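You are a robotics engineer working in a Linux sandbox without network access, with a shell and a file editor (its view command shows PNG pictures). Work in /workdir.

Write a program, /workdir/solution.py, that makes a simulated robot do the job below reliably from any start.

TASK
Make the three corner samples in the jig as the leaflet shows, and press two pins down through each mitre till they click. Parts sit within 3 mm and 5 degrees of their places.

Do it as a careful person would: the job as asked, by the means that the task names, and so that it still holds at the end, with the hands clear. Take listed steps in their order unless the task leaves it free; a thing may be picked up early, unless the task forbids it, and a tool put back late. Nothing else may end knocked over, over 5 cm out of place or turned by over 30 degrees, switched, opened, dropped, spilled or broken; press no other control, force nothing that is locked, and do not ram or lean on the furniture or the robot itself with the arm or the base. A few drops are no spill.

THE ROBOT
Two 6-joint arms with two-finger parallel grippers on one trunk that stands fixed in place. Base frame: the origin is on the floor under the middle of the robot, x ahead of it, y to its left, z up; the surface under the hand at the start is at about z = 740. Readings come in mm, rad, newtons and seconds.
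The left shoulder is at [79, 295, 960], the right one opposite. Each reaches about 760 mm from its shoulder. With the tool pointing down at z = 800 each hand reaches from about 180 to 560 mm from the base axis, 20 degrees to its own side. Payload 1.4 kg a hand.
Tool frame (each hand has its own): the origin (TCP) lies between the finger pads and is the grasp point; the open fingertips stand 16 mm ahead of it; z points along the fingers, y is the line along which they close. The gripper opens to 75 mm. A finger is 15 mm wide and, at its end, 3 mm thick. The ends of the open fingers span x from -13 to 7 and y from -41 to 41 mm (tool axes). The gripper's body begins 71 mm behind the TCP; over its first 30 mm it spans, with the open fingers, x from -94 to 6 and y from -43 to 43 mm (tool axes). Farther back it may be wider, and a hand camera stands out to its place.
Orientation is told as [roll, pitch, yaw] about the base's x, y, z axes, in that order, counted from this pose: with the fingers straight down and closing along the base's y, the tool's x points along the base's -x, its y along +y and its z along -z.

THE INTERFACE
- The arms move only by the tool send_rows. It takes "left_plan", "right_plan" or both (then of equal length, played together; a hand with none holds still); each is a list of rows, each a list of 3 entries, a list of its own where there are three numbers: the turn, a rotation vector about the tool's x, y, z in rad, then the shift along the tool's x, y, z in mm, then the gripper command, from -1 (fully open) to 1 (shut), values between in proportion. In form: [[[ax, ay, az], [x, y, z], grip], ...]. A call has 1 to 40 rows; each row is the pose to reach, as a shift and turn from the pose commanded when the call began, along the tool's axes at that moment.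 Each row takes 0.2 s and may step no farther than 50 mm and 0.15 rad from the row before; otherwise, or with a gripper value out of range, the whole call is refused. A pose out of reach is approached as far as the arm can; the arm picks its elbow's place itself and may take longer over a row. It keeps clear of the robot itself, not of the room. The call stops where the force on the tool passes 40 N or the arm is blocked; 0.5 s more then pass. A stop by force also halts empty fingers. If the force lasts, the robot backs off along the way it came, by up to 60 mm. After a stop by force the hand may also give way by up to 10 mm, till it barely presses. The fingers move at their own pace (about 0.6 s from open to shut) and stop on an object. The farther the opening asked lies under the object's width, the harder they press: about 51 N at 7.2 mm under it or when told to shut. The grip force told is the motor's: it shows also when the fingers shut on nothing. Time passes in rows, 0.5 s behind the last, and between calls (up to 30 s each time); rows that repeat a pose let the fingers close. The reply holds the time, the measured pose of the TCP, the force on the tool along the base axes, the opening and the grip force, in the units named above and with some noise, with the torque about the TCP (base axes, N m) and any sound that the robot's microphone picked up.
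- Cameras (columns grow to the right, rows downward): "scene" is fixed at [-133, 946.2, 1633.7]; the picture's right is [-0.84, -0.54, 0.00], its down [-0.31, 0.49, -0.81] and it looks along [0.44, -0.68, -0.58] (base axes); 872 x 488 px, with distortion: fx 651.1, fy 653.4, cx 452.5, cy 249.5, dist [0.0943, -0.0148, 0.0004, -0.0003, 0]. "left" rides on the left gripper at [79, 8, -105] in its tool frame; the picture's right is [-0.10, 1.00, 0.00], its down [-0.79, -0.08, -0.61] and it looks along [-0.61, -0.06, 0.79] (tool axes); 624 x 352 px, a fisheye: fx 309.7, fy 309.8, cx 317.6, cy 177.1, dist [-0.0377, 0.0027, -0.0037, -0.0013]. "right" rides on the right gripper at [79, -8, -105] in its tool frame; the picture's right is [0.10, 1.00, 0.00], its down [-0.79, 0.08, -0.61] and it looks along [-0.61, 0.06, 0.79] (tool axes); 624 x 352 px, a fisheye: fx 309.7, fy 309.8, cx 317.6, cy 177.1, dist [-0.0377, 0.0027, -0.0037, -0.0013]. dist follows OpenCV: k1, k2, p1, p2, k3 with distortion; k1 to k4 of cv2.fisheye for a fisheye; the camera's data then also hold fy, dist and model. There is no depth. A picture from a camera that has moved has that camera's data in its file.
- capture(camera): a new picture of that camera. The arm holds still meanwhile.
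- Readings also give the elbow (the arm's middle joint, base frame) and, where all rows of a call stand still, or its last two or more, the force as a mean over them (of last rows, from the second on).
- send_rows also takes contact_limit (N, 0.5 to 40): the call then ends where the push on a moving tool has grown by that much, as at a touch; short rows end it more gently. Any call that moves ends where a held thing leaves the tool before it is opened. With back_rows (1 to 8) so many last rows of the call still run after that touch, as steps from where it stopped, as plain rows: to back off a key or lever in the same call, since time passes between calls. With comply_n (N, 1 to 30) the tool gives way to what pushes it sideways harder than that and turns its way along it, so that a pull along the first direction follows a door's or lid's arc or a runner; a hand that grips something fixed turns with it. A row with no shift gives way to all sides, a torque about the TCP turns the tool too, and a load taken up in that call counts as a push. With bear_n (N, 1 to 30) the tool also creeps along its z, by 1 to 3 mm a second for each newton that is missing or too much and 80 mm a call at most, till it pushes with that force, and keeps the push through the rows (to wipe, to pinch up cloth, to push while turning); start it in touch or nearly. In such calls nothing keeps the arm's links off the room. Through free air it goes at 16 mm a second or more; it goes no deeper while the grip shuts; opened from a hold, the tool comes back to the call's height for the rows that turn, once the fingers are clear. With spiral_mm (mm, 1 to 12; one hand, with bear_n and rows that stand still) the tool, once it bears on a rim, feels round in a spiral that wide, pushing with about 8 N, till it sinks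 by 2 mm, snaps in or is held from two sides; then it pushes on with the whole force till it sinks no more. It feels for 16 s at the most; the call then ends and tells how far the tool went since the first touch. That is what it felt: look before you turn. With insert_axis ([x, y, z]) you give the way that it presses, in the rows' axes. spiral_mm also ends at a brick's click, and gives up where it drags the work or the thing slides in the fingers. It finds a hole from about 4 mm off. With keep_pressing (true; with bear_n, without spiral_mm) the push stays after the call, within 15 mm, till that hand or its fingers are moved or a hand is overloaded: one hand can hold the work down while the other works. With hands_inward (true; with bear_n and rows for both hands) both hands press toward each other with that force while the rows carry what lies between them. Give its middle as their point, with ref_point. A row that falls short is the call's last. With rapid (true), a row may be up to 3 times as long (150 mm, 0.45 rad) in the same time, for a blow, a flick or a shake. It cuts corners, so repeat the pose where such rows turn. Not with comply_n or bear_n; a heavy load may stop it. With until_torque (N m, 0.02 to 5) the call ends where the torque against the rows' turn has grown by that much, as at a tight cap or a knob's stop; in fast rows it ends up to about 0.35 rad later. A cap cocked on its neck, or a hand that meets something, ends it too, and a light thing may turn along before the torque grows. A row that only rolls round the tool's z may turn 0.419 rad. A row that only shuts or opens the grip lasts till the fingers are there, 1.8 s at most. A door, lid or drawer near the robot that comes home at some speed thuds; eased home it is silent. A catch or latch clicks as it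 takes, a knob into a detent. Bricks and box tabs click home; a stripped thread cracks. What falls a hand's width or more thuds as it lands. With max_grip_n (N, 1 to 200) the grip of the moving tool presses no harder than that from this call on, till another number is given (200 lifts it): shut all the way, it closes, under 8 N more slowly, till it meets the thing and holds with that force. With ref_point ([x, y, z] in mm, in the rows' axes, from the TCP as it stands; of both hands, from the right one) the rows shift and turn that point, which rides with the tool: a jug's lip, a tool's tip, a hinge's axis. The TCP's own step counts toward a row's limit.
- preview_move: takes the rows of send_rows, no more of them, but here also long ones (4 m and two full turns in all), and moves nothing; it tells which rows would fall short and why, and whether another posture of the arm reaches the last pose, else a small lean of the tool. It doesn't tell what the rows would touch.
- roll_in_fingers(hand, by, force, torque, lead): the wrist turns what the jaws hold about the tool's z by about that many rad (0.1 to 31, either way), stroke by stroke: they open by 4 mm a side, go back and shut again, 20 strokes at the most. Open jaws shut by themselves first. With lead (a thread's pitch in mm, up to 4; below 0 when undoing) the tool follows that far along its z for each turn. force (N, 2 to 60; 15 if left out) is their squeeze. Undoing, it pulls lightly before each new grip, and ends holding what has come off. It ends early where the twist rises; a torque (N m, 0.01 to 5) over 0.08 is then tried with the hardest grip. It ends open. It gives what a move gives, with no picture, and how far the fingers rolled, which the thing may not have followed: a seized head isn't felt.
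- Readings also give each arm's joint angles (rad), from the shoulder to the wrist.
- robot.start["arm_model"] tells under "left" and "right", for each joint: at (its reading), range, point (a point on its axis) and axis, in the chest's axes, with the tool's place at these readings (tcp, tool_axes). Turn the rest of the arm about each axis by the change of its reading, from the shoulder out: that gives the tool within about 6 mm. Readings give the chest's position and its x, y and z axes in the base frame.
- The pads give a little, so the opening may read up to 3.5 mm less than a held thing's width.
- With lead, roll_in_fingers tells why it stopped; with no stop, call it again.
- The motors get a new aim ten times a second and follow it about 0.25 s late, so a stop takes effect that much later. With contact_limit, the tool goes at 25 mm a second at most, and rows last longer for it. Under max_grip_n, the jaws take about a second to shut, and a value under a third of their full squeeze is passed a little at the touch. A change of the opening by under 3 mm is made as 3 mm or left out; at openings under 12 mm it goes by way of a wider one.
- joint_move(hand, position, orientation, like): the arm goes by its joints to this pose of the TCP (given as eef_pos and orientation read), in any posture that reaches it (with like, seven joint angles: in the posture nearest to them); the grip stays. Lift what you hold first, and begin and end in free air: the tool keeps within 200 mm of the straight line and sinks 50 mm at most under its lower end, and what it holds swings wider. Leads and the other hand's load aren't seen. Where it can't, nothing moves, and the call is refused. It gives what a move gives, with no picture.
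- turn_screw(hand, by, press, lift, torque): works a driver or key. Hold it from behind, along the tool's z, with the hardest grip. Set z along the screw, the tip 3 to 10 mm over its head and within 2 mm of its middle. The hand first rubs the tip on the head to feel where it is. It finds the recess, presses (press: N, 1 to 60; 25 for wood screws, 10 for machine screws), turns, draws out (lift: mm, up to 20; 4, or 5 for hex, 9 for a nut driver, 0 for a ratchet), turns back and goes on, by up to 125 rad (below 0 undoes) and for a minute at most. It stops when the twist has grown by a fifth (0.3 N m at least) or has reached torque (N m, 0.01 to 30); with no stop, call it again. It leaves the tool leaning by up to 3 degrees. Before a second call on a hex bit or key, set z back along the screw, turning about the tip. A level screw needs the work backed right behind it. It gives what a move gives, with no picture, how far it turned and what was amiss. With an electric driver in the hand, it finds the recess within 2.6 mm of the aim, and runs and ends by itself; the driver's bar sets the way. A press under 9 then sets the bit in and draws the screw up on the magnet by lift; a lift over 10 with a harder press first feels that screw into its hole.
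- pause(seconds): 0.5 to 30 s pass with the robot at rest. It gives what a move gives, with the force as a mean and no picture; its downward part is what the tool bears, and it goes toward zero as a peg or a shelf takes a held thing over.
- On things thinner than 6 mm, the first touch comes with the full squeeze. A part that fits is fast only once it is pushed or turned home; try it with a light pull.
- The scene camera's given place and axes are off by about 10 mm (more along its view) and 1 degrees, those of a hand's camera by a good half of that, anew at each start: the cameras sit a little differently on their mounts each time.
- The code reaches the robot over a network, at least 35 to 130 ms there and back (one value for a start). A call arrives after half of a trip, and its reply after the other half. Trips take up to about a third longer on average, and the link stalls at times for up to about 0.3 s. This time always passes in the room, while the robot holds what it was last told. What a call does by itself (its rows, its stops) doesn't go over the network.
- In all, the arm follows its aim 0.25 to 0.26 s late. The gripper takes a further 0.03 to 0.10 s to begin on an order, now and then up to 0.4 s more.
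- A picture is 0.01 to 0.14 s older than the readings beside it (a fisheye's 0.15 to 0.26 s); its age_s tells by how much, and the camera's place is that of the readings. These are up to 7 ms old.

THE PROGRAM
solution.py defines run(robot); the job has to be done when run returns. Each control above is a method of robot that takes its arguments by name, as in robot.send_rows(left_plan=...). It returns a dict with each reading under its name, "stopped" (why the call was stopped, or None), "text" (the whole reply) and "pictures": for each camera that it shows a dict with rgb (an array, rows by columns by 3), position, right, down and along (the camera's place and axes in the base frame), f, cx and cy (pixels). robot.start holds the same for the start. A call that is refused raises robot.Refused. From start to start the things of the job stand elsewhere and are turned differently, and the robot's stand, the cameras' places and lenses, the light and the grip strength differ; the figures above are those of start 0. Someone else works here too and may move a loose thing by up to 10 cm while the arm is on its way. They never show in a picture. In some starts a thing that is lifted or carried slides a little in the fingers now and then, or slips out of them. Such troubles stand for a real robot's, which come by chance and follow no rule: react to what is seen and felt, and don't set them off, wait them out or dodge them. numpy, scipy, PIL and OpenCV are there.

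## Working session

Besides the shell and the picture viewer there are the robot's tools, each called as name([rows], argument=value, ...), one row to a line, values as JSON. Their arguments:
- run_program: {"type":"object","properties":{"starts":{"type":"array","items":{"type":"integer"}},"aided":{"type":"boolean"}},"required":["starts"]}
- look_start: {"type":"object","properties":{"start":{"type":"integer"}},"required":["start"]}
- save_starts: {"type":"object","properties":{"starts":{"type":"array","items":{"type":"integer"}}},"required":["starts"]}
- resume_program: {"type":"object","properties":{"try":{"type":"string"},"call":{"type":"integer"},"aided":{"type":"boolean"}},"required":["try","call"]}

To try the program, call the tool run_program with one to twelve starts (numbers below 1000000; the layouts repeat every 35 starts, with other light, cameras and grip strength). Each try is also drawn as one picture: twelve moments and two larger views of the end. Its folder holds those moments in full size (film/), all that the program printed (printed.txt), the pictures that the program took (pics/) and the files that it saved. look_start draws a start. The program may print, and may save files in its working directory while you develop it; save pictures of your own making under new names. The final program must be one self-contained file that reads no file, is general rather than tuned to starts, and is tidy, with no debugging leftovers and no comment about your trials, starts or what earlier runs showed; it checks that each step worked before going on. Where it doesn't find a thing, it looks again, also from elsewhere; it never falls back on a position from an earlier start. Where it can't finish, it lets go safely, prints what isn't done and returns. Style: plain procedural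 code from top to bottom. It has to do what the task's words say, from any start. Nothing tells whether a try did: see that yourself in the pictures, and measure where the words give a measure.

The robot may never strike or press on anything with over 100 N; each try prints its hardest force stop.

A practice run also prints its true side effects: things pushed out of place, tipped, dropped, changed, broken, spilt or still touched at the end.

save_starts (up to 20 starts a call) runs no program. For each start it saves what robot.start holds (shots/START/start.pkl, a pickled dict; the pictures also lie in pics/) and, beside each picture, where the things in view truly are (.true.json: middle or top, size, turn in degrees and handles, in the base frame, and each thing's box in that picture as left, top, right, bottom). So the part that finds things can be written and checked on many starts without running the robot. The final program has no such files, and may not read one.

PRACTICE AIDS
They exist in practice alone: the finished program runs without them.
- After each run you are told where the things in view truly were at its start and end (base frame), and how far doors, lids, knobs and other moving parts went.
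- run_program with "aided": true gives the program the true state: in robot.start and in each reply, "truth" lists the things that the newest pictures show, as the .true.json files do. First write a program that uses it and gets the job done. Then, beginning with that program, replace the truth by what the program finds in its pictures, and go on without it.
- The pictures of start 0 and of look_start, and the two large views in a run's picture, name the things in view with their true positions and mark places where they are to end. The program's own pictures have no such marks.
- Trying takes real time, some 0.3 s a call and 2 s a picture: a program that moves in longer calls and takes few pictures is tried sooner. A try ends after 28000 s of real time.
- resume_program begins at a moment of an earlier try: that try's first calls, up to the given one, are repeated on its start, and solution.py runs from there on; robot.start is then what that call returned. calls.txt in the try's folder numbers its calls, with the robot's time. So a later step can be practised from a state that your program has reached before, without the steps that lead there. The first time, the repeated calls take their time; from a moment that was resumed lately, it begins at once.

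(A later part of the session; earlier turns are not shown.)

```bash
cd /workdir; cat src/c_models.py src/f_find.py
```

```text
# ---------------------------------------------------------------- the things of the job

LEG_COLOURS = ('red', 'grey', 'black')
STATION_Y = {'red': -125.0, 'grey': 0.0, 'black': 125.0}
BEADS = {'red': 'gold', 'grey': 'grey', 'black': 'silver'}
LEG_AXES = {'upright': [0, 1, 2], 'lying': [0, 2, 1]}  # the axes along its thickness, its width and its length
JIG_X = 60.4
POCKET_RIM, CHANNEL_RIM, SAMPLE_TOP = 56.4, 98.7, 111.5
HOLES_Y = (43.0, 34.0)  # along a lying leg, from its middle
PIN_PLACES = [np.array([-60.0, 100.0 - 40 * k, 25.0]) for k in range(6)]  # the tops of their heads
PIN_LENGTH = 25.0


def wall(axis, a0, a1, inner, outer, z0, z1):
    """A wall along an axis, with a lead-in on its inner side."""
    lead = inner + 2.1 * np.sign(outer - inner)
    return prism(axis, a0, a1, [(inner, z0), (outer, z0), (outer, z1), (lead, z1), (inner, z1 - 2.3)])


def board_body():
    wood = [box(-71.8, -47.6, -112.2, 112.2, 0, 11.6)]
    for x, inward in ((6.1, 1), (114.4, -1)):
        for s in (1, -1):
            wood += [box(x, x + 30.3 * inward, 204.2 * s, 198.9 * s, 0, 5.7),
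                     box(x, x + 5.3 * inward, 198.9 * s, 173.9 * s, 0, 5.7)]
    for x, y in ((-90, 300), (-5, 370), (80, 335)):
        for s in (1, -1):
            wood += [wall(0, x - 17.4, x + 17.4, y + 15.1 * s, y + 23.1 * s, 0, 21.8),
                     wall(1, y - 15.1, y + 15.1, x + 9.4 * s, x + 17.4 * s, 0, 21.8),
                     wall(1, -368.2, -290.5, x + 0.4 + 9.4 * s, x + 0.4 + 17.4 * s, 0, 24.7)]
        wood += [wall(0, x - 9, x + 9.8, -360.2, -368.2, 0, 24.7), box(x - 9, x + 9.8, -360.2, -290.5, 0, 7.1),
                 box(x + 2.3, x + 9.8, -360.2, -290.5, 7.1, 13.4)]
    flat = [(box(-164.5, 164.5, -429.6, 429.6, -9, 0), 'blue'), (box(-215, 420, -440, 440, -40, -9), 'green')]
    return make_body(flat + [(corners, 'wood') for corners in wood])


def jig_body():
    x, half, outer = JIG_X, 9.43, 17.4
    wood, patches = [box(15.5, 104.7, -194.9, 194.9, 0, 11.4)], []
    for colour, y in STATION_Y.items():
        wood += [wall(0, x - outer, x + outer, y + 50.3, y + 58.2, 11.4, POCKET_RIM),
                 box(x - outer, x + outer, y - 57.9, y + 19.7, 11.4, 81.4),
                 box(x + 1.95, x + half, y - 50, y + 19.7, 81.4, 87.3),
                 wall(0, x - half, x + half, y - 50, y - 57.9, 81.4, CHANNEL_RIM)]
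        for s in (1, -1):
            wood += [wall(1, y + 19.7, y + 50.3, x + half * s, x + outer * s, 11.4, POCKET_RIM),
                     wall(1, y - 57.9, y + 19.7, x + half * s, x + outer * s, 81.4, CHANNEL_RIM)]
        patches.append((box(20.5, 36.5, y - 25, y + 15, 11.4, 11.7), 'black' if colour == 'black' else colour + ' patch'))
    return make_body([(corners, 'wood') for corners in wood] + patches)


def leg_body(kind, colour):
    """A leg about its middle, with the axes that it has in the jig."""
    order = LEG_AXES[kind]
    profile = ([(0, 0), (23.8, 0), (23.8, 15.4), (20.7, 17.7), (0, 17.7)],
               [(23.8, 8), (29.8, 8), (29.8, 11), (23.8, 15.4)])  # (from the outer face, from the back)
    body = make_body([(np.array([(9 - v, 15 - u, a) for u, v in part for a in (-50, 50 - u)])[:, order], colour)
                      for part in profile], step=2.5)
    back, outer, end = np.moveaxis(body['planes'][:, :, order], -1, 0)
    if colour == 'red':
        body['material'][(back > 0.9) | (outer < -0.9)] = MATERIAL['brown']
    body['material'][0, (back[0] < -0.7) & (outer[0] < -0.4)] = MATERIAL[BEADS[colour]]
    body['material'][np.abs(end) > 0.5] = MATERIAL['cut']
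    return body


def seat(leg):
    """Where a leg belongs."""
    y = STATION_Y[leg['colour']]
    middle = (JIG_X, y + 35, SAMPLE_TOP - 50) if leg['kind'] == 'upright' else (JIG_X, y, SAMPLE_TOP - 15)
    return S['jig'] @ shift(middle)


def finger_body(side):
    # Each section: z, the near and the far edge's x, the pad's y at those edges, and the back's y.
    sections = [(16, 6.5, -5.9, 0, 0, 2.8), (-10.7, 6.4, -28.5, 0, 0.7, 7.6), (-40.7, 6.5, -56.3, 1.4, 2.8, 20),
                (-53, 6.8, -80, 2, 3.6, 23.2)]
    rings = [np.array([(near, a, z), (near, back, z), (far, b, z), (far, b + 0.7 * (back - a), z)]) * [1, side, 1]
             for z, near, far, a, b, back in sections]
    return dict(make_body([(np.vstack(pair), 'hand') for pair in zip(rings, rings[1:])], step=2.5), **{'outline only': True})


def build_models():
    S['board body'], S['jig body'] = board_body(), jig_body()
    S['leg body'] = {(kind, colour): leg_body(kind, colour) for kind in ('upright', 'lying') for colour in LEG_COLOURS}
    S['finger body'] = {side: finger_body(side) for side in (1, -1)}
    S['root body'] = {side: make_body([(box(-94, 9, 2 * side, 25 * side, -75, -53.01), 'hand')], 8) for side in (1, -1)}
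    S['palm body'] = make_body([(box(-96, 14, -50, 50, -100, -66), 'hand')], 8)
    S['pin body'] = make_body([(box(-2, 2, -2, 2, -PIN_LENGTH, 0), 'hand')])
    S['housing body'] = make_body([(box(*sides), 'hand') for sides in (
        (-99, 14, -52, 52, -104, -53), (-81, -7, -37, 37, -205, -104), (14, 65, -16, 16, -122, -94),
        (61, 105, -26, 26, -134, -88))], 12)
    S['shelf body'] = make_body([(box(-200, 150, -420, 420, 600, 905), 'hand')], 12)
    S['room body'] = make_body([(box(-215, 700, -900, 900, -60, -9), 'green'), (box(-215, 0, 495, 680, -9, 25), 'green'),
                                (prism(1, -220, 220, [(225, -9), (430, -9), (430, 256), (350, 256)]), 'wood')], 12)
    S['unseen body'] = make_body([(box(-215, 260, -470, 520, -9, 100), 'green')])
    S['grasps'] = {kind: leg_grasps(kind) for kind in LEG_AXES}


def hand_items(T, gap):
    """The fingers, their roots and the palm of a tool at T."""
    return [(S[part][side], T @ shift((0, side * gap / 2, 0))) for part in ('finger body', 'root body')
            for side in (1, -1)] + [(S['palm body'], T)]


# ---------------------------------------------------------------- choosing views

TABLE_SPOTS = grid(np.arange(-200, 241, 40), np.arange(-460, 501, 40), [10])
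JIG_BOX = np.array([[JIG_X - 18, -185, 0], [JIG_X + 18, 185, CHANNEL_RIM]])


def viewpoints(hand):
    """Postures high over the table from which the hand may look: joint angles, and the camera's poses."""
    turns = [tool_pose((0, 0, 0), *turn) for turn in grid(np.arange(-1.5, 1.6, 0.5), [-0.7, -0.35, 0, 0.35])]
    places = grid(np.arange(-330, 101, 60), np.arange(-40, 501, 90) * SIDE[hand], [170, 240, 310])
    tools = (np.array([shift(place) for place in places])[:, None] @ turns).reshape(-1, 4, 4)
    q, cameras = inverse(hand, S['board'] @ tools), tools @ S[hand]['mount']
    ahead = np.minimum((S['board'] @ tools)[:, 0, 3], (S['board'] @ cameras)[:, 0, 3])
    keep = (joint_margins(q).min(1) > 0.2) & (posture_cost(q) < 0.8) & (ahead > 190)
    return q[keep], cameras[keep]


def sight(hand, cameras, spots, near):
    """How well each camera pose shows each spot, from 0 to 1, and the ways from the spots to the cameras."""
    arm = S[hand]
    ways = cameras[:, None, :3, 3] - spots + 1e-6
    uv = project(arm['lens'], -ways @ cameras[:, :3, :3])
    walls = (JIG_BOX[:, None, None] - spots) / ways
    hidden = np.maximum(walls.min(0).max(2), 0) < walls.max(0).min(2)
    return sample(arm['open view'], uv / 4) * ~hidden * np.minimum(near / norm(ways), 1) ** 2, unit(ways)


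def open_view(hand):
    """A small map of the picture: 1 where the open hand leaves the view free, fading to 0 at the borders."""
    arm = S[hand]
    uv = grid(np.arange(0, 352, 4.0), np.arange(0, 624, 4.0))[:, ::-1]
    own = cast(seen_from(arm['mount'], hand_items(EYE, 75)), pixel_rays(arm['lens'], uv))[1] >= 0
    free = (in_frame(arm['lens'], uv) & ~own).reshape(88, 156).astype(np.uint8)
    free[-1] = 0
    return np.minimum(cv2.distanceTransform(free, cv2.DIST_L2, 3) / 7, 1)


def look_for(spots, near, pictures, hands=HANDS):
    """Takes the picture that adds most to what the pictures so far show of the spots."""
    choices = []
    for hand in hands:
        q, cameras = viewpoints(hand)
        gain, ways = sight(hand, cameras, spots, near)
        gain /= np.sqrt(gain.mean(0) + 0.02)
        for picture in pictures:
            had, way = sight(picture['hand'], picture['pose'][None], spots, near)
            gain *= (1 - 0.55 * had) * (1 - np.minimum(2.5 * had, 0.9) * np.exp(-(norm(ways - way) / 0.4) ** 2))
        marks = sight(hand, cameras, grid([-100, 0], np.arange(-300, 301, 100), [10]), 330)[0].sum(1)
        gain = gain.sum(1) * np.minimum(0.3 + marks / 4, 1) / (1 + 0.05 * norm(q - S[hand]['q']))
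        choices.append((gain.max(), hand, q[gain.argmax()]))
    _, hand, q = max(choices)
    park(OTHER[hand])
    rise(hand)
    S[hand]['opening'] = 75.0
    travel(hand, q)
    pictures.append(look(hand))


# ---------------------------------------------------------------- finding the legs

# A shade is a pixel's lightness, redness and blueness, as logarithms counted from the board's blue: middle and spread.
SHADES = {'blue': ((-0.1, 0, 0), (0.35, 0.04, 0.035)), 'green': ((-0.25, -0.03, -0.27), (0.35, 0.05, 0.045)),
          'wood': ((-0.3, 0.41, -0.49), (0.7, 0.07, 0.08)), 'paper': ((0.4, 0.2, -0.24), (0.2, 0.07, 0.08)),
          'dark': ((-1.3, 0.17, -0.14), (0.4, 0.12, 0.08)), 'grey': ((-0.4, 0.15, -0.15), (0.4, 0.06, 0.06)),
          'red': ((-1.0, 0.6, -0.08), (0.5, 0.2, 0.1))}
VOXEL = 5.0
VOLUME_LOW, VOLUME_SHAPE = np.array([-220.0, -480.0, -12.0]), (99, 209, 24)
LEG_SPOTS = np.array([(v, w, a) for v in (-6.5, 0, 6.5) for w in (-10, -3, 5, 12.5) for a in np.arange(-47, 50, 8.5)
                      if a < w + 33 and (w > -9 or v == 0)])  # inside an upright leg
LIKE_UPRIGHT = {'upright': EYE, 'lying': pose(rot_z(np.pi) @ rot_x(np.pi / 2))}  # gives either kind the same outline
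RESTS = [(np.eye(3), 50), (rot_x(np.pi / 2), 15), (rot_x(-np.pi / 2), 15), (rot_y(np.pi / 2), 9), (rot_y(-np.pi / 2), 9)]


def likeness(shades, name):
    middle, spread = SHADES[name]
    return (1 + (((shades - middle) / spread) ** 2).sum(-1) / 6) ** -4


def weigh_pixels(picture):
    """Adds half-size maps to a located picture: its shades, the known scene's distance, and votes for or against a leg."""
    uv = grid(np.arange(0, 352, 2.0), np.arange(0, 624, 2.0))[:, ::-1]
    distance, _, material, _ = cast(seen_from(picture['pose'], world_items()) + picture['own'], pixel_rays(picture, uv))
    distance = np.where(in_frame(picture, uv), np.minimum(distance, 2000), 0).reshape(176, 312).astype(np.float32)
    blue, green, wood, hand, unknown = [material.reshape(176, 312) == MATERIAL[name] for name in ('blue', 'green', 'wood', 'hand', 'unknown')]
    logs = np.log(picture['soft'][::2, ::2] + 8)
    if blue.sum() > 500:
        S[picture['hand']]['blue'] = np.median(logs[blue], 0)
    shades = ((logs - S[picture['hand']]['blue']) @ [[1 / 3, 1, 0], [1 / 3, -1, -1], [1 / 3, 0, 1]]).astype(np.float32)
    table = likeness(shades, 'blue') + likeness(shades, 'green') + likeness(shades, 'paper') * ~(blue | wood)
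    leg = np.max([likeness(shades, name) for name in ('dark', 'grey', 'red')], 0)
    around = gaussian_filter(1.0 * (distance > 0) * ~hand * (table + 0.03 > leg), 12) / (gaussian_filter(1.0 * (distance > 0) * ~hand, 12) + 1e-3)
    stray = np.select([blue | wood, green | unknown], [0.0, np.clip(1.4 - 2 * around, 0.1, 1)], 1.0)
    scene = table + cv2.dilate(wood * 1.0, np.ones((3, 3))) * likeness(shades, 'wood')
    scene += cv2.dilate(stray, np.ones((3, 3))) * leg
    picture.update(shades=shades, votes=((leg - scene) / (leg + scene + 0.02)).astype(np.float32),
                   depth=cv2.erode(distance, np.ones((3, 3))))


def leg_volume(pictures):
    """For each voxel over the table: up to 1 where all views show a leg, below 0 where any shows the bare scene."""
    centres = VOLUME_LOW + VOXEL * grid(*map(np.arange, VOLUME_SHAPE))
    votes, voters = np.zeros(len(centres)), np.full(len(centres), 0.8)
    for picture in pictures:
        P = apply(inv(picture['pose']), centres)
        uv = project(picture, P)
        vote, depth = sample(np.dstack([picture['votes'], picture['depth']]), uv / 2).T
        vote *= in_frame(picture, uv) * (norm(P) < depth + 8) * np.minimum(350 / norm(P), 1) ** 2
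        votes, voters = votes + np.where(vote < 0, 2 * vote, vote), voters + np.abs(vote)
    volume = np.maximum(votes / voters, -0.4)
    for body in (S['board body'], S['jig body']):
        for low, high in zip(body['low'], body['high']):
            volume[((centres > low + 1) & (centres < high - 1)).all(1)] = -0.6
    return volume.reshape(VOLUME_SHAPE), centres


def on_board(p):
    return (np.abs(p[..., :2]) < (164.5, 429.6)).all(-1)


def best_fill(volume, R, p, height=None):
    """Breeds poses of the leg's shape till it fills the voted voxels best. With a height, it rests on the board or the table."""
    random = np.random.default_rng(0)
    for spread in np.geomspace(1, 0.1, 10):
        if height:
            p = np.c_[p[:, :2], height - 9.0 * ~on_board(p)]
        spots = (LEG_SPOTS @ R.transpose(0, 2, 1) + p[:, None] - VOLUME_LOW) / VOXEL
        full = map_coordinates(volume, np.moveaxis(spots, -1, 0), order=1, cval=-0.4).mean(1)
        best, parents = pose(R[full.argmax()], p[full.argmax()]), np.resize(np.argsort(-full)[:15], 240)
        steps = random.normal(size=(240, 6)) * [5, 5, 8, 0.12, 0.12, 0.5] * spread * (np.arange(240) >= 15)[:, None]
        steps = steps.reshape(-1, 2, 3) @ R[parents].transpose(0, 2, 1)
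        R, p = Rotation.from_rotvec(steps[:, 1] * (UP if height else 1)).as_matrix() @ R[parents], p[parents] + steps[:, 0]
    return {'pose': best, 'full': full.max() - 0.08 * (not height), 'rests': bool(height)}


def leg_shapes(volume, seed):
    """The ways in which a leg's shape may fill the voted voxels round a seed: resting on any side, or leaning."""
    yaws, alongs = grid(np.arange(0, np.pi, 0.1), np.arange(-36, 37, 12)).T
    turns, shapes = Rotation.from_rotvec(np.outer(yaws, UP)).as_matrix(), []
    for R, height in RESTS:
        shapes.append(best_fill(volume, turns @ R, seed + alongs[:, None] * (turns @ R)[..., 2], height))
        T = shapes[-1]['pose']
        shapes.append(best_fill(volume, (rot_z(np.pi) @ T[:3, :3])[None], T[None, :3, 3], height))
    R = Rotation.random(2240, random_state=0).as_matrix()
    free = best_fill(volume, R, seed + np.tile(alongs, 10)[:, None] * R[..., 2])
    if max(shape['full'] for shape in shapes) < free['full'] + 0.1 * ~on_board(seed):
        shapes += [dict(free, pose=free['pose'] @ np.diag(flip)) for flip in grid(*[(1, -1)] * 3, [1]) if flip.prod() > 0]
    shapes.sort(key=lambda shape: -shape['full'])
    shapes = [shape for shape in shapes[:10] if shape['full'] > shapes[0]['full'] - 0.2]
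    standing = [shape for shape in shapes if shape['rests'] and shape['pose'][2, 2] > 0.5][:1]
    return shapes + [dict(shape, pose=shape['pose'] @ pose(rot_z(k * np.pi / 4))) for shape in standing for k in (1, 2, 3, 5, 6, 7)]


def covered(body, T, picture):
    """The votes, shades and materials of the pixels where a body at T would show, their areas and how they face up."""
    T = inv(picture['pose']) @ T
    outline = project(picture, apply(T, body['frame'])) / 2
    low, high = np.clip([outline.min(0), outline.max(0) + 1], 0, (312, 176)).astype(int)
    u, v = grid(*map(np.arange, low, high)).T
    distance, _, material, normal = cast([(body, T)], pixel_rays(picture, 2 * np.c_[u, v]))
    shown = distance < picture['depth'][v, u] + 8
    return {'votes': picture['votes'][v, u][shown], 'shades': picture['shades'][v, u][shown], 'material': material[shown],
            'area': (np.minimum(distance[shown], 330) * 2 / picture['f']) ** 2, 'facing': normal[shown] @ picture['pose'][2, :3]}


def colour_misfits(parts):
    """How far the covered pixels are from each colour of leg."""
    sides = np.vstack([np.c_[part['shades'], part['facing']][(part['material'] != MATERIAL['cut']) & (part['votes'] > -0.3)]
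                       for part in parts] + [[-0.9, 0.2, 0, 0]])
    light, red = np.median(sides[:, 0] - 0.55 * np.maximum(sides[:, 3], 0)), np.percentile(sides[:, 1], (50, 65, 80)).mean()
    return {'red': np.hypot(max(light + 1.1, 0) / 0.3, max(0.32 - red, 0) / 0.06),
            'grey': np.hypot(max(-0.7 - light, 0) / 0.25, max(red - 0.19, 0) / 0.06),
            'black': np.hypot(max(light + 1.2, 0) / 0.25, max(red - 0.2, 0) / 0.06)}


def at_rest(T):
    """The pose with its small tilt taken out and set on the board or the table, if it is near to that."""
    k = np.abs(T[2, :3]).argmax()
    flat = pose(rot_vec(np.cross(T[:3, k] * np.sign(T[2, k]), UP)) @ T[:3, :3], T[:3, 3])
    flat[2, 3] = min((50, 15, 9), key=lambda height: abs(height - 9 * ~on_board(T[:3, 3]) - T[2, 3])) - 9 * ~on_board(T[:3, 3])
    return flat if abs(T[2, k]) > 0.997 and abs(flat[2, 3] - T[2, 3]) < 2.5 else T


def judge_leg(kind, colour, outline, rests, pictures, reaches):
    """Fits a leg with about this outline to the pictures' edges, and rates the fit."""
    leg = {'body': S['leg body'][kind, colour]}
    spread = (5, 5, 0.3, 0.01, 0.01, 0.2) if rests and on_board(outline[:3, 3]) else (5, 5, 4, 0.12, 0.12, 0.2)
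    fit = fit_leg(leg, outline @ LIKE_UPRIGHT[kind], pictures, spread, reaches)
    parts = [covered(leg['body'], fit['pose'], picture) for picture in pictures]
    cover = np.mean([part['votes'] @ part['area'] for part in parts]) / 2000
    return dict(fit, kind=kind, rests=rests, outline=fit['pose'] @ inv(LIKE_UPRIGHT[kind]), parts=parts, cover=cover,
                worth=fit['score'] + 0.5 * cover + 0.1 * (fit['pose'][2, 2] > 0.9))


def unlike(fit, other):
    return norm(offset(fit['outline'], other['outline']) / np.repeat([6, 0.3], 3)) > 1


def read_leg(shapes, pictures):
    """The best fit of either kind among the shapes, its lead over other outlines, and the misfit of each colour."""
    parts = [covered(S['leg body']['upright', 'grey'], shapes[0]['pose'], picture) for picture in pictures]
    shown = np.array([np.sqrt(len(part['area']) * part['area'].sum()) for part in parts])
    best = [k for k in np.argsort(-shown)[:5] if shown[k] >= 0.25 * shown.max()]
    pictures, misfits = [pictures[k] for k in best], colour_misfits([parts[k] for k in best])
    colour, fits, outlines = min(misfits, key=misfits.get), [], []
    for shape in shapes:
        kinds = [kind for kind in LEG_AXES if (shape['pose'] @ LIKE_UPRIGHT[kind])[2, 2] > 0.9] or LEG_AXES
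        lifts = (0, 8) if shape['rests'] and not on_board(shape['pose'][:3, 3]) else (0,)
        fits += [judge_leg(kind, colour, shift(lift * UP) @ shape['pose'], shape['rests'], pictures, (10, 5))
                 for kind in kinds for lift in lifts]
    for fit in sorted(fits, key=lambda fit: -fit['worth']):
        if all(unlike(fit, other) for other in outlines):
            outlines.append(fit)
    fits = [judge_leg(kind, colour, fit['outline'], fit['rests'], pictures, (5, 3)) for fit in outlines[:3] for kind in LEG_AXES]
    fits.sort(key=lambda fit: -fit['worth'])
    return {'best': fits[0], 'lead': fits[0]['worth'] - max([fit['worth'] for fit in fits if unlike(fit, fits[0])], default=0),
            'misfits': colour_misfits(fits[0]['parts']), 'views': len(pictures), **{fit['kind']: fit for fit in fits[::-1]}}


def leg_readings(pictures, count):
    """So many things in the pictures that might be legs and are not yet known."""
    for picture in pictures:
        weigh_pixels(picture)
    (volume, centres), readings = leg_volume(pictures), []
    for _ in range(count):
        seed = centres[(gaussian_filter(volume, 1.3) - 0.7 * gaussian_filter(volume, 4)).argmax()]
        shapes = leg_shapes(volume, seed)
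        if shapes[0]['full'] > 0:
            readings.append(read_leg(shapes, pictures))
        T = readings[-1]['best']['outline'] if shapes[0]['full'] > 0 else shapes[0]['pose']
        volume.ravel()[(np.abs((centres - T[:3, 3]) @ T[:3, :3]) < [15, 20, 56]).all(1) | (norm(centres - seed) < 18)] = -0.4
    return sorted(readings, key=lambda reading: -reading['best']['worth'])


def name_legs(readings, strictness):
    """Gives the missing legs the poses of those readings that leave no doubt, the clearest first. Gives the other readings."""
    while missing_legs():
        known = np.array([leg['pose'][:3, 3] for leg in S['legs'] if leg['pose'] is not None]).reshape(-1, 3)
        readings = [reading for reading in readings if (norm(known - reading['best']['pose'][:3, 3]) > 17).all()]
        clearest = 0.06 * strictness, None, None
        for reading in readings:
            worths = [reading[leg['kind']]['worth'] - 0.08 * reading['misfits'][leg['colour']] for leg in missing_legs()]
            leg, (second, first) = missing_legs()[np.argmax(worths)], np.sort(worths + [0])[-2:]
            fit = reading[leg['kind']]
            clear = fit['score'] > 0.28 + 0.07 * strictness and fit['cover'] > 0.12 and reading['lead'] >= 0.06 * strictness
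            fitting = reading['misfits'][leg['colour']] < 2 - 0.7 * strictness and reading['best']['worth'] - fit['worth'] < 0.2 - 0.15 * strictness
            if clear and fitting and reading['views'] > 1 and first - second > clearest[0]:
                clearest = first - second, leg, fit
        if clearest[1] is None:
            break
        clearest[1]['pose'] = at_rest(clearest[2]['pose'])
    return readings


def find_legs(pictures):
    """Finds the missing legs in these pictures and in as many more as that takes."""
    for strictness in (1, 1, 0.7, 0.5, 0.2, 0, 0):
        doubtful = name_legs(leg_readings(pictures, len(missing_legs()) + 3), strictness)
        note(' found', strictness, DEV['n'], 'missing', [(leg['kind'], leg['colour']) for leg in missing_legs()])
        if not missing_legs():
            break
        for reading in doubtful[:len(missing_legs())]:
            for _ in range(2 if reading['best']['score'] > 0.2 else 1):
                look_for(apply(reading['best']['outline'], LEG_SPOTS[::20]), 200, pictures)
        if strictness < 1 or len(doubtful) < len(missing_legs()):
            for _ in range(2):
                look_for(TABLE_SPOTS, 350, pictures)
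    S['seeking'] = False


def survey():
    """Looks over the whole table with both hands and finds the six legs."""
    pictures = []
    for hand in HANDS:
        jump(hand, parked(hand))
    for hand in HANDS:
        for _ in range(6):
            look_for(TABLE_SPOTS[TABLE_SPOTS[:, 1] * SIDE[hand] > -70], 350, pictures, [hand])
    find_legs(pictures)


def find_again(leg):
    """Looks for a missing leg, first round the place where it was last seen."""
    pictures, spots, S['seeking'] = [], TABLE_SPOTS, True
    if leg['last seen'] is not None:
        spots = spots[np.argsort(norm((spots - leg['last seen'])[:, :2]))[:45]]
    for _ in range(4):
        look_for(spots, 280, pictures)
    find_legs(pictures)
```

```bash
cd /workdir; cat dev/hooks.py build.py dev/sub.py dev/off.py dev/lint.py; ls exp; cat t89.py; cat L
```

```text
import pickle,time,sys
cv2.setNumThreads(1)
np.set_printoptions(precision=2,suppress=True,linewidth=200)
DEV=dict(n=0)
_locate=locate
def locate(hand,picture,strained=False):
    t=time.process_time(); e=tool_now(hand); p=_locate(hand,picture,strained); DEV['n']+=1; DEV['T']=p['tool']; x=offset(p['tool'],e)
    d={k:v for k,v in p.items() if k not in('soft','own')}; a=S[hand]
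    pickle.dump(dict(pic=d,hand=hand,tag=DEV.get('tag',''),gap=a['gap'],mount=a['mount'],q=a['q'],holds=a['holds'] and (a['holds'].get('kind'),a['holds'].get('colour')),grasp=a.get('grasp'),board=S['board'],jig=S['jig'],
        legs=[(l['kind'],l['colour'],l['pose']) for l in S['legs']],truth=DEV.get('truth')),open('c%03d.pkl'%DEV['n'],'wb'))
    if DEV.get('v',1): print('  pic',DEV['n'],hand[0],'%.2f %d'%(p['fit']['score'],p['fit']['due']),x[:3],x[3:]*1e3,'%.1fs'%(time.process_time()-t))
    return p
def capture(camera):
    r=listen(S['robot'].capture(camera=camera)); DEV['truth']=r.get('truth'); return prepared(r['pictures'][camera])
def deg(T): return Rotation.from_matrix(T[:3,:3]).as_euler('xyz',degrees=True)
def go(hand,T,step=35):
    q=joints_for(hand,T); ok=follow(hand,between(hand,S[hand]['q'],q,step))
    if not ok: print('GO',S['reply']['stopped'],S['reply']['text'][:200])
def extra(): return ' | '.join(l for l in S['reply']['text'].split('\n') if not l.startswith(('left_','right_','chest','clock','left joints','right joints')))
_print=print
def print(*a,**k):
    with open('log.txt','a') as f: _print(*a,**k,file=f)
def resumed(robot,path):
    S.clear(); S.update(pickle.load(open('/workdir/runs/'+path+'/S.pkl','rb'))); S['robot']=robot; S['reply']=robot.start; build_models()
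    for l in S['legs']: l['body']=S['leg body'][l['kind'],l['colour']]
def save_state():
    pickle.dump({k:v for k,v in S.items() if k not in('robot','reply')},open('S.pkl','wb'))
def pin_truth(name):
    if not DEV.get('aided'): return ''
    h=np.array([JIG_X,STATION_Y[name[0]]+HOLES_Y[name[1]],SAMPLE_TOP]); ps=[(apply(DEV['B'],t['centre'])-h+(0,0,12.5),t['tilt']) for t in DEV['truth'] or [] if t['name']=='corner pin']
    ps=[p for p in ps if norm(p[0][:2])<6]
    return '| '+' '.join('%s t%d'%(p.round(1),t) for p,t in ps)
note=print
def mm(x): return np.round(x*[1,1,1,1e3,1e3,1e3],1)
def describe(leg,m):
    T=tools_at(m['from'],m['grasp']); G=tools_at(m['to'],m['grasp'])
    return '%s n%d c%.1f w%.0f skew%.1f from %s %s to %s %s %s'%(m['hand'],m['moves'],m['cost'],m['width'],m['from']['cost'],T[:3,3].round(),T[:3,2],G[:3,3].round(),G[:3,2],'seat%.1f'%m['to']['cost'] if 'seat' in m['to'] else 'rest')
exec(open('/workdir/dev/truth.py').read())
def peek(hand):
    if DEV.get('aided'): DEV['truth']=S['robot'].capture(camera=hand).get('truth')
def legtruth(hand,leg=None):
    if not DEV.get('aided'): return ''
    if hand: peek(hand)
    leg=DEV['leg']=leg or S[hand]['holds'] or DEV['leg']; B=DEV['B']; at=held_pose(hand)[:3,3] if leg['pose'] is None else leg['pose'][:3,3]
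    ts=[t for t in DEV['truth'] if leg['kind'] in t['name']]
    if not ts: return 'unseen'
    t=min(ts,key=lambda t:norm(apply(B,t['centre'])-at)); j=[u for u in DEV['truth'] if 'jig' in u['name']]
    return '| true %s y%d t%d %s'%((apply(B,t['centre'])-seat(leg)[:3,3]-(-.4,0,.5)).round().astype(int),t['yaw']+90,t['tilt'],' '.join('JIG %s %d'%((apply(B,u['centre'])-(60,0,49)).round().astype(int),u['tilt']) for u in j if u['tilt'] or norm(apply(B,u['centre'])[:2]-(60,0))>1.5))
def start_dev(robot):
    DEV['v']=0; th=robot.start.get('truth')
    if th: DEV.update(aided=True,B=inv(truth_board(th)))
_send=send; DEV['sends']=[]
def send(hand,aims,**k):
    a=S[hand]; before=(a['aim'].copy(),a['q'].copy()); ok=_send(hand,aims,**k)
    DEV['sends'].append((hand,sys._getframe(1).f_code.co_name,len(aims),*before,a['aim'].copy(),a['q'].copy(),DEV['n'],DEV.get('tag'),a['force'])); return ok
def save_sends(): pickle.dump(DEV['sends'],open('sends.pkl','wb'))
import sys,glob
# build.py [experiment.py]  -> solution.py
parts=sorted(glob.glob('/workdir/src/*.py')); s=''.join(open(f).read() for f in parts)
if len(sys.argv)>1:
    s="import os\nos.environ['OMP_NUM_THREADS']=os.environ['OPENBLAS_NUM_THREADS']='1'\n"+s+'\n'+open('/workdir/dev/hooks.py').read()+'\n'+open(sys.argv[1]).read()
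else:
    s=''.join(l for l in s.splitlines(True) if not l.lstrip().startswith('note('))
open('/workdir/solution.py','w').write(s); compile(s,'solution.py','exec')
def sub(f,a,b):
    f=f if '/' in f else 'src/'+f
    s=open('/workdir/'+f).read(); assert s.count(a)==1,(f,a,s.count(a)); open('/workdir/'+f,'w').write(s.replace(a,b))
import os
os.environ['OMP_NUM_THREADS']=os.environ['OPENBLAS_NUM_THREADS']='1'
import glob,sys,time,pickle,json
exec(compile(''.join(open(f).read() for f in sorted(glob.glob('/workdir/src/*.py'))),'src','exec')); exec(open('/workdir/dev/truth.py').read())
np.set_printoptions(precision=2,suppress=True,linewidth=200); cv2.setNumThreads(1)
class Fake:
    def __init__(s,n): s.start=pickle.load(open(f'/workdir/shots/{n}/start.pkl','rb'))
def load(run,idx=None):
    """pictures of a run"""
    if 'board body' not in S: build_models()
    S.update(jig=EYE,pins=list(PIN_PLACES)); pics=[]
    for f in sorted(glob.glob(f'/workdir/runs/{run}/c[0-9]*.pkl')):
        if idx is not None and int(f[-7:-4]) not in idx: continue
        d=pickle.load(open(f,'rb')); p=prepared(d['pic']); p['own']=seen_from(d['mount'],hand_items(EYE,d['gap'])); p['tag']=d['tag']; p['n']=int(f[-7:-4]); p['d']=d
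        if d['holds']: p['own']+=seen_from(d['mount'],[(S['leg body'][d['holds']],d['grasp'])])
        pics.append(p); S['board']=d['board']
    S['legs']=[{'kind':k,'colour':c,'body':S['leg body'][k,c],'pose':None} for k in LEG_AXES for c in LEG_COLOURS]
    return pics
def layout_truth(s):
    th=all_truth(s%35); return truth_legs(th,truth_board(th)),[t for t in th if 'sample leg' in t['name']]
def draw(p,items,scale=1,colour=(0,255,0)):
    im=cv2.resize((255*(p['rgb'][:,:,::-1]/255.)**0.75).astype(np.uint8),None,fx=scale,fy=scale,interpolation=cv2.INTER_CUBIC)
    its=seen_from(p['pose'],items)
    for b,T in its:
        P=apply(T,b['points']); ok=cast(its+p['own'],unit(P))[0]>norm(P)-0.7
        for u,v in (project(p,P[ok])+0.5)*scale-0.5: cv2.circle(im,(int(round(u)),int(round(v))),0,colour,-1)
    return im
def run_truth(run):
    th=pickle.load(open(f'/workdir/runs/{run}/truth.pkl','rb')); return truth_legs(th,truth_board(th)),[t for t in th if 'sample leg' in t['name']]
DEV=dict(n=0); note=lambda *a,**k: None
def extra(): return ''
def mm(x): return np.round(x*[1,1,1,1e3,1e3,1e3],1)
import ast,builtins,sys,symtable
src=open('/workdir/solution.py').read()
if "truth.py" in src: src+='\n'+open('/workdir/dev/truth.py').read()
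top=symtable.symtable(src,'s','exec')
known={s.get_name() for s in top.get_symbols() if s.is_assigned() or s.is_imported() or s.is_namespace()}|set(dir(builtins))
used=set()
def walk(t):
    for s in t.get_symbols():
        if s.is_referenced() and (s.is_global() or t is top):
            used.add(s.get_name())
            if s.get_name() not in known: print('undefined',s.get_name(),'in',t.get_name())
        if t is not top and t.get_type()=='function' and s.is_local() and not s.is_referenced() and not s.get_name().startswith(('_','.')) and len(sys.argv)>1:
            if not any(c.lookup(s.get_name()).is_free() for c in t.get_children() if s.get_name() in c.get_identifiers()): print('unused local',s.get_name(),'in',t.get_name())
    for c in t.get_children(): walk(c)
walk(top)
if len(sys.argv)>1: print('unused',sorted(known-used-set(dir(builtins))))
e1.py
e10.py
e11.py
e12.py
e13.py
e14.py
e15.py
e16.py
e17.py
e2.py
e3.py
e4.py
e5.py
e6.py
e7.py
e8.py
e9.py
full.py
import sys,re,glob
for run in sys.argv[1:]:
  for d in sorted(glob.glob('/workdir/runs/'+run+'*')):
    out=None
    for l in open(d+'/log.txt'):
        w=l.split(); tr=re.sub(r'\s+',' ',l.split('| true')[1].strip()).replace('[ ','[').replace(' y0','') if '| true' in l else '?'
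        if not w: continue
        if w[0]=='down': out='%s t%s l%s'%(d[-3:],w[2],w[4])+' down '+tr
        elif out and w[0] in('free','tip','open','nudge'): out+=' %s %s'%(w[0],tr)
        elif out and w[0]=='sits':
            if 't0 l' not in out[:10] and ('t6' not in out[:7] or 'open [0 0 0]' not in out): print(out)
            out=None
#!/bin/bash
# L [run prefix] : log of a run (default: the last)
d=$(ls -d /workdir/runs/${1}* | tail -1); cat $d/log.txt; tail -n 12 $d/printed.txt
```

```bash
cd /workdir; cat exp/full.py; echo ------; cat exp/e17.py; echo -----; cat exp/e13.py; echo ----; cat dev/truth.py; cat t75.py | head -60; cat dev/sim2d.py
```

```text
_run=run
def run(robot):
    start_dev(robot); t=time.time()
    try: _run(robot)
    finally:
        save_state(); save_sends(); _print('seated',[int(l['seated']) for l in S['legs']],'pinned',len(S['pinned']),'t %.0f'%S['reply']['clock'],'pics',DEV['n'],'cpu %.0f real %.0f'%(time.process_time(),time.time()-t))
------
def jm(hand,q):
    a=S[hand]; before=(a['aim'].copy(),a['q'].copy()); T=forward(hand,q); t=S['reply']['clock']
    try: r=S['robot'].joint_move(hand=hand,position=T[:3,3].tolist(),orientation=Rotation.from_matrix(T[:3,:3]@DOWN).as_euler('xyz').tolist(),like=np.insert(q,2,0).tolist())
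    except S['robot'].Refused as e: note('REFUSED',e); return False
    a['aim']=q; take_readings(r); DEV['sends'].append((hand,'jm',r['clock']-t,*before,q.copy(),a['q'].copy(),DEV['n'],DEV.get('tag'),a['force'])); return True
def run(robot):
    start_dev(robot); begin(robot); S['seeking']=False
    rng=np.random.default_rng(0); hand='right'; arm=S[hand]; jump(hand,parked(hand)); note(S['reply']['text'])
    for k,(q1,q2) in enumerate(((0.3,1.4),(0.62,0.95))):
        q=np.array([-0.1,q1,q2,np.pi-q1-q2-0.2-0.2*k,1.57,0]); DEV['tag']='go'; follow(hand,between(hand,arm['q'],q,30)); DEV['tag']='big%d'%k
        for n in range(24):
            d=rng.choice([-1,1],6)*rng.uniform(0.006,0.02,6); d=np.where(np.abs(arm['q']+d-q)>0.04,-d,d)
            jm(hand,arm['q']+d+friction_lead(hand,np.sign(d)))
        note(extra()); DEV['tag']='one%d'%k
        for n in range(24):
            d=np.eye(6)[n%6]*rng.choice([-1,1])*0.006
            jm(hand,arm['q']+d+friction_lead(hand,np.sign(d)))
    DEV['tag']='near'; jump(hand,parked(hand)); set_gap(hand,3.0); S['seeking']=True
    P=np.array([JIG_X,-125-30,CHANNEL_RIM+16]); move_to(hand,tool_pose(P+(0,0,60),0.2,0.3)); look(hand); look(hand)
    for h in (40,25,15,10,6,3,1):
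        slide_to(hand,tool_pose(P+(-14,0,h),0.2,0.3)); ok=jm(hand,arm['q']+friction_lead(hand,0)); note(h,ok,tool_now(hand)[:3,3]-P,S['reply']['clock'],extra())
    slide_to(hand,tool_pose(P+(0,0,60),0.2,0.3)); jump(hand,parked(hand)); save_sends()
-----
def run(robot):
    start_dev(robot); begin(robot)
    hand='right'; arm=S[hand]; rng=np.random.default_rng(0)
    q=inverse(hand,tool_pose((520,-200,940),0.2,0.4)); DEV['tag']='go'; follow(hand,between(hand,arm['q'],q,30)); note(S['reply']['text'])
    q=arm['aim'].copy()
    DEV['tag']='zero1'
    for _ in range(8): send(hand,[q])
    DEV['tag']='zero5'
    for _ in range(5): send(hand,[q]*5)
    DEV['tag']='tiny'
    for k in range(16): send(hand,[q+1e-5*(k%2)])
    d=np.array([0.03,0.05,0.05,0.04,0.03,0.03])
    for tag,rows,hold in (('rep1',1,0),('rep1h',1,3),('rep8',8,0)):
        DEV['tag']=tag
        for k in range(16):
            a,b=arm['aim'],q+d*(k%2)*0.6
            send(hand,list(np.linspace(a,b,rows+1)[1:])+[b]*hold)
    send(hand,[q]); send(hand,[arm['q']]); q=arm['aim'].copy()
    for j in (0,1,2,4):
        DEV['tag']='one%d'%j
        for a in np.r_[np.arange(1,15),np.arange(14,-1,-2)]*[0.001,0.002,0.002,0,0.002][j]: send(hand,[q+np.eye(6)[j]*a])
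    save_sends()
----
import json,pickle
def truth_legs(things,board):
    """leg dicts from a truth list (colours by order, fallen legs guessed)"""
    legs=[]; n={'upright':0,'lying':0}
    for t in things:
        if 'sample leg' not in t['name']: continue
        kind=t['name'].split()[0]; colour=('black','grey','red')[n[kind]%3]; n[kind]+=1
        R=rot_z(np.radians(t['yaw']+90))
        if t['tilt']>5: R=R@rot_y(np.radians(t['tilt']))
        T=inv(board)@pose(R,t['centre'])
        legs.append({'kind':kind,'colour':colour,'body':S['leg body'][kind,colour],'pose':T})
    return legs
def truth_board(things):
    t=[t for t in things if 'job board' in t['name']][0]
    return pose(rot_z(np.radians(t['yaw']+90)),(t['centre'][0],t['centre'][1],749))
def all_truth(s):
    out=json.load(open(f'/workdir/shots/{s}/pics/000_scene.true.json'))['things']
    for c in ('left','right'):
        for t in json.load(open(f'/workdir/shots/{s}/pics/000_{c}.true.json'))['things']:
            if not any(u['name']==t['name'] and u['centre']==t['centre'] for u in out): out.append(t)
    return out
import os; os.environ['OMP_NUM_THREADS']='1'
import sys; sys.path.insert(0,'dev'); from sim2d import *; import time
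# plain release from rest on the near edge, various x; fingers open by op then stay
XS=np.arange(-9,0.1,1.0); TH=[14,17,20,24]; MU=[0.3,0.5,0.8,1.0]; OP=[3.7,9,16]
G=np.stack(np.meshgrid(OP,TH,MU,XS,indexing='ij'),-1).reshape(-1,4); op,th,mu,x=G.T; th=np.radians(th)
z=touch(x,th); r=np.exp(1j*th); h0=x+1j*z+r*5j
def hand(t): return h0+1j*r*max(t-0.6,0)*100, th, 17.92+np.minimum(t*120,op)
t=time.time(); a,b,c=sim(x,z,th.copy(),mu,hand,1.1,muf=1.0)
sh=(len(OP),len(TH),len(MU),len(XS)); a,b,c,z=[v.reshape(sh) for v in (a,b,c,z)]
for i,o in enumerate(OP):
    for j,t_ in enumerate(TH):
        print(o,t_,' | '.join(' '.join('  o' if b[i,j,k,l]<97.3 and b[i,j,k,l]>90 and abs(c[i,j,k,l])<0.07 else '  X' if b[i,j,k,l]<90 else '%3d'%np.degrees(c[i,j,k,l]) for l in range(len(XS))) for k in range(len(MU))))
print((z[0,:,0]-96.5).round(1), time.time()-t)
import numpy as np
LEG=[np.array([(9,15),(-8.1,15),(-8.9,14.2),(-8.9,-5),(-6.4,-8.8),(9,-8.8)],float),np.array([(1.5,-8.8),(-6.4,-8.8),(-2,-14.8),(1.5,-14.8)],float)]
LV=np.array([(9,15),(-8.1,15),(-8.9,14.2),(-8.9,-5),(-6.4,-8.8),(9,-8.8),(-2,-14.8),(1.5,-14.8)],float)
COM=np.array([0.05,1.8])
W=[np.array([(-9.43,70),(-9.43,96.4),(-11.53,98.7),(-17.4,98.7),(-17.4,70)],float),np.array([(9.43,70),(17.4,70),(17.4,98.7),(11.53,98.7),(9.43,96.4)],float),
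   np.array([(1.95,70),(17,70),(17,87.5),(1.95,87.5)],float),np.array([(-17,60),(17,60),(17,81.5),(-17,81.5)],float)]
WV=np.array([(-9.43,96.4),(-11.53,98.7),(-17.4,98.7),(9.43,96.4),(11.53,98.7),(17.4,98.7),(1.95,87.5)])
cx=lambda P:P[...,0]+1j*P[...,1]
def planes(P):
    p=cx(P); e=np.roll(p,-1)-p; n=-1j*e/abs(e)
    if ((p.mean()-p)*n.conj()).real.max()>0: n=-n
    return n,(p*n.conj()).real
def inside(pl,p):
    n,d=pl; s=(p[...,None]*n.conj()).real-d; k=s.argmax(-1); return -np.take_along_axis(s,k[...,None],-1)[...,0],n[k]
LP=[planes(P-COM) for P in LEG]; WP=[planes(P) for P in W]; lv=cx(LV-COM); wv=cx(WV)
FING=np.array([(0,0),(2.8,0),(7.6,27),(0.3,27)],float); FP={s:planes(FING*[s,1]) for s in (1,-1)}
def sim(x,z,th,mu,hand,T=0.6,muf=1.0,dt=1.5e-4):
    """hand(t)->(centre complex of fingertips, tilt, gap); th>0: top toward -x"""
    r=np.exp(1j*th); c=x+1j*z+r*cx(COM); v=0*c; w=0*th; I=(18**2+27**2)/12; g=9810; k=g/0.02; b=500.
    for i in range(int(T/dt)):
        r=np.exp(1j*th); F=-1j*g+0*c; M=0*th
        def add(p,d,n,m,vo=0):
            nonlocal F,M
            if d.max()<=0: return
            a=p-c[:,None]; u=v[:,None]+1j*w[:,None]*a-vo; un=(u*n.conj()).real; ut=(u*(1j*n).conj()).real
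            N=np.where(d>0,np.maximum(k*d-b*un*np.minimum(d/0.01,1),0),0); f=n*N-1j*n*np.clip(ut*1200,-m*N,m*N)
            F=F+f.sum(1); M=M+(a.conj()*f).imag.sum(1)
        p=c[:,None]+r[:,None]*lv
        for pl in WP: d,n=inside(pl,p); add(p,d,n,mu[:,None])
        for pl in LP: d,n=inside(pl,(wv-c[:,None])/r[:,None]); add(wv+0*c[:,None],d,-n*r[:,None],mu[:,None])
        h,t,gap=hand(i*dt); h2,t2,gap2=hand(i*dt+1e-3); rt=np.exp(1j*t)[:,None]
        for s in (1,-1):
            o=h[:,None]+s*rt*gap[:,None]/2; vo=(h2[:,None]+s*rt*gap2[:,None]/2-o)/1e-3
            d,n=inside(FP[s],(p-o)/rt); add(p,d,n*rt,muf,vo)
            q=o+rt*np.array([0,2.8*s]); d,n=inside(LP[0],(q-c[:,None])/r[:,None]); add(q,d,-n*r[:,None],muf,vo)
        v=v+F*dt; w=w+M/I*dt; c=c+v*dt; th=th+w*dt
        out=c.imag<85; v[out]=0; w[out]=0
    c=c-np.exp(1j*th)*cx(COM); return c.real,c.imag,th
def touch(x,th):
    z=np.full(len(x),125.); r=np.exp(1j*th)
    for step in (2,0.5,0.1,0.02):
        for _ in range(20):
            c=x+1j*(z-step)+r*cx(COM); p=c[:,None]+r[:,None]*lv
            d=np.max([inside(pl,p)[0].max(1) for pl in WP]+[inside(pl,(wv-c[:,None])/r[:,None])[0].max(1) for pl in LP],0)
            z=np.where(d<0,z-step,z)
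    return z
```

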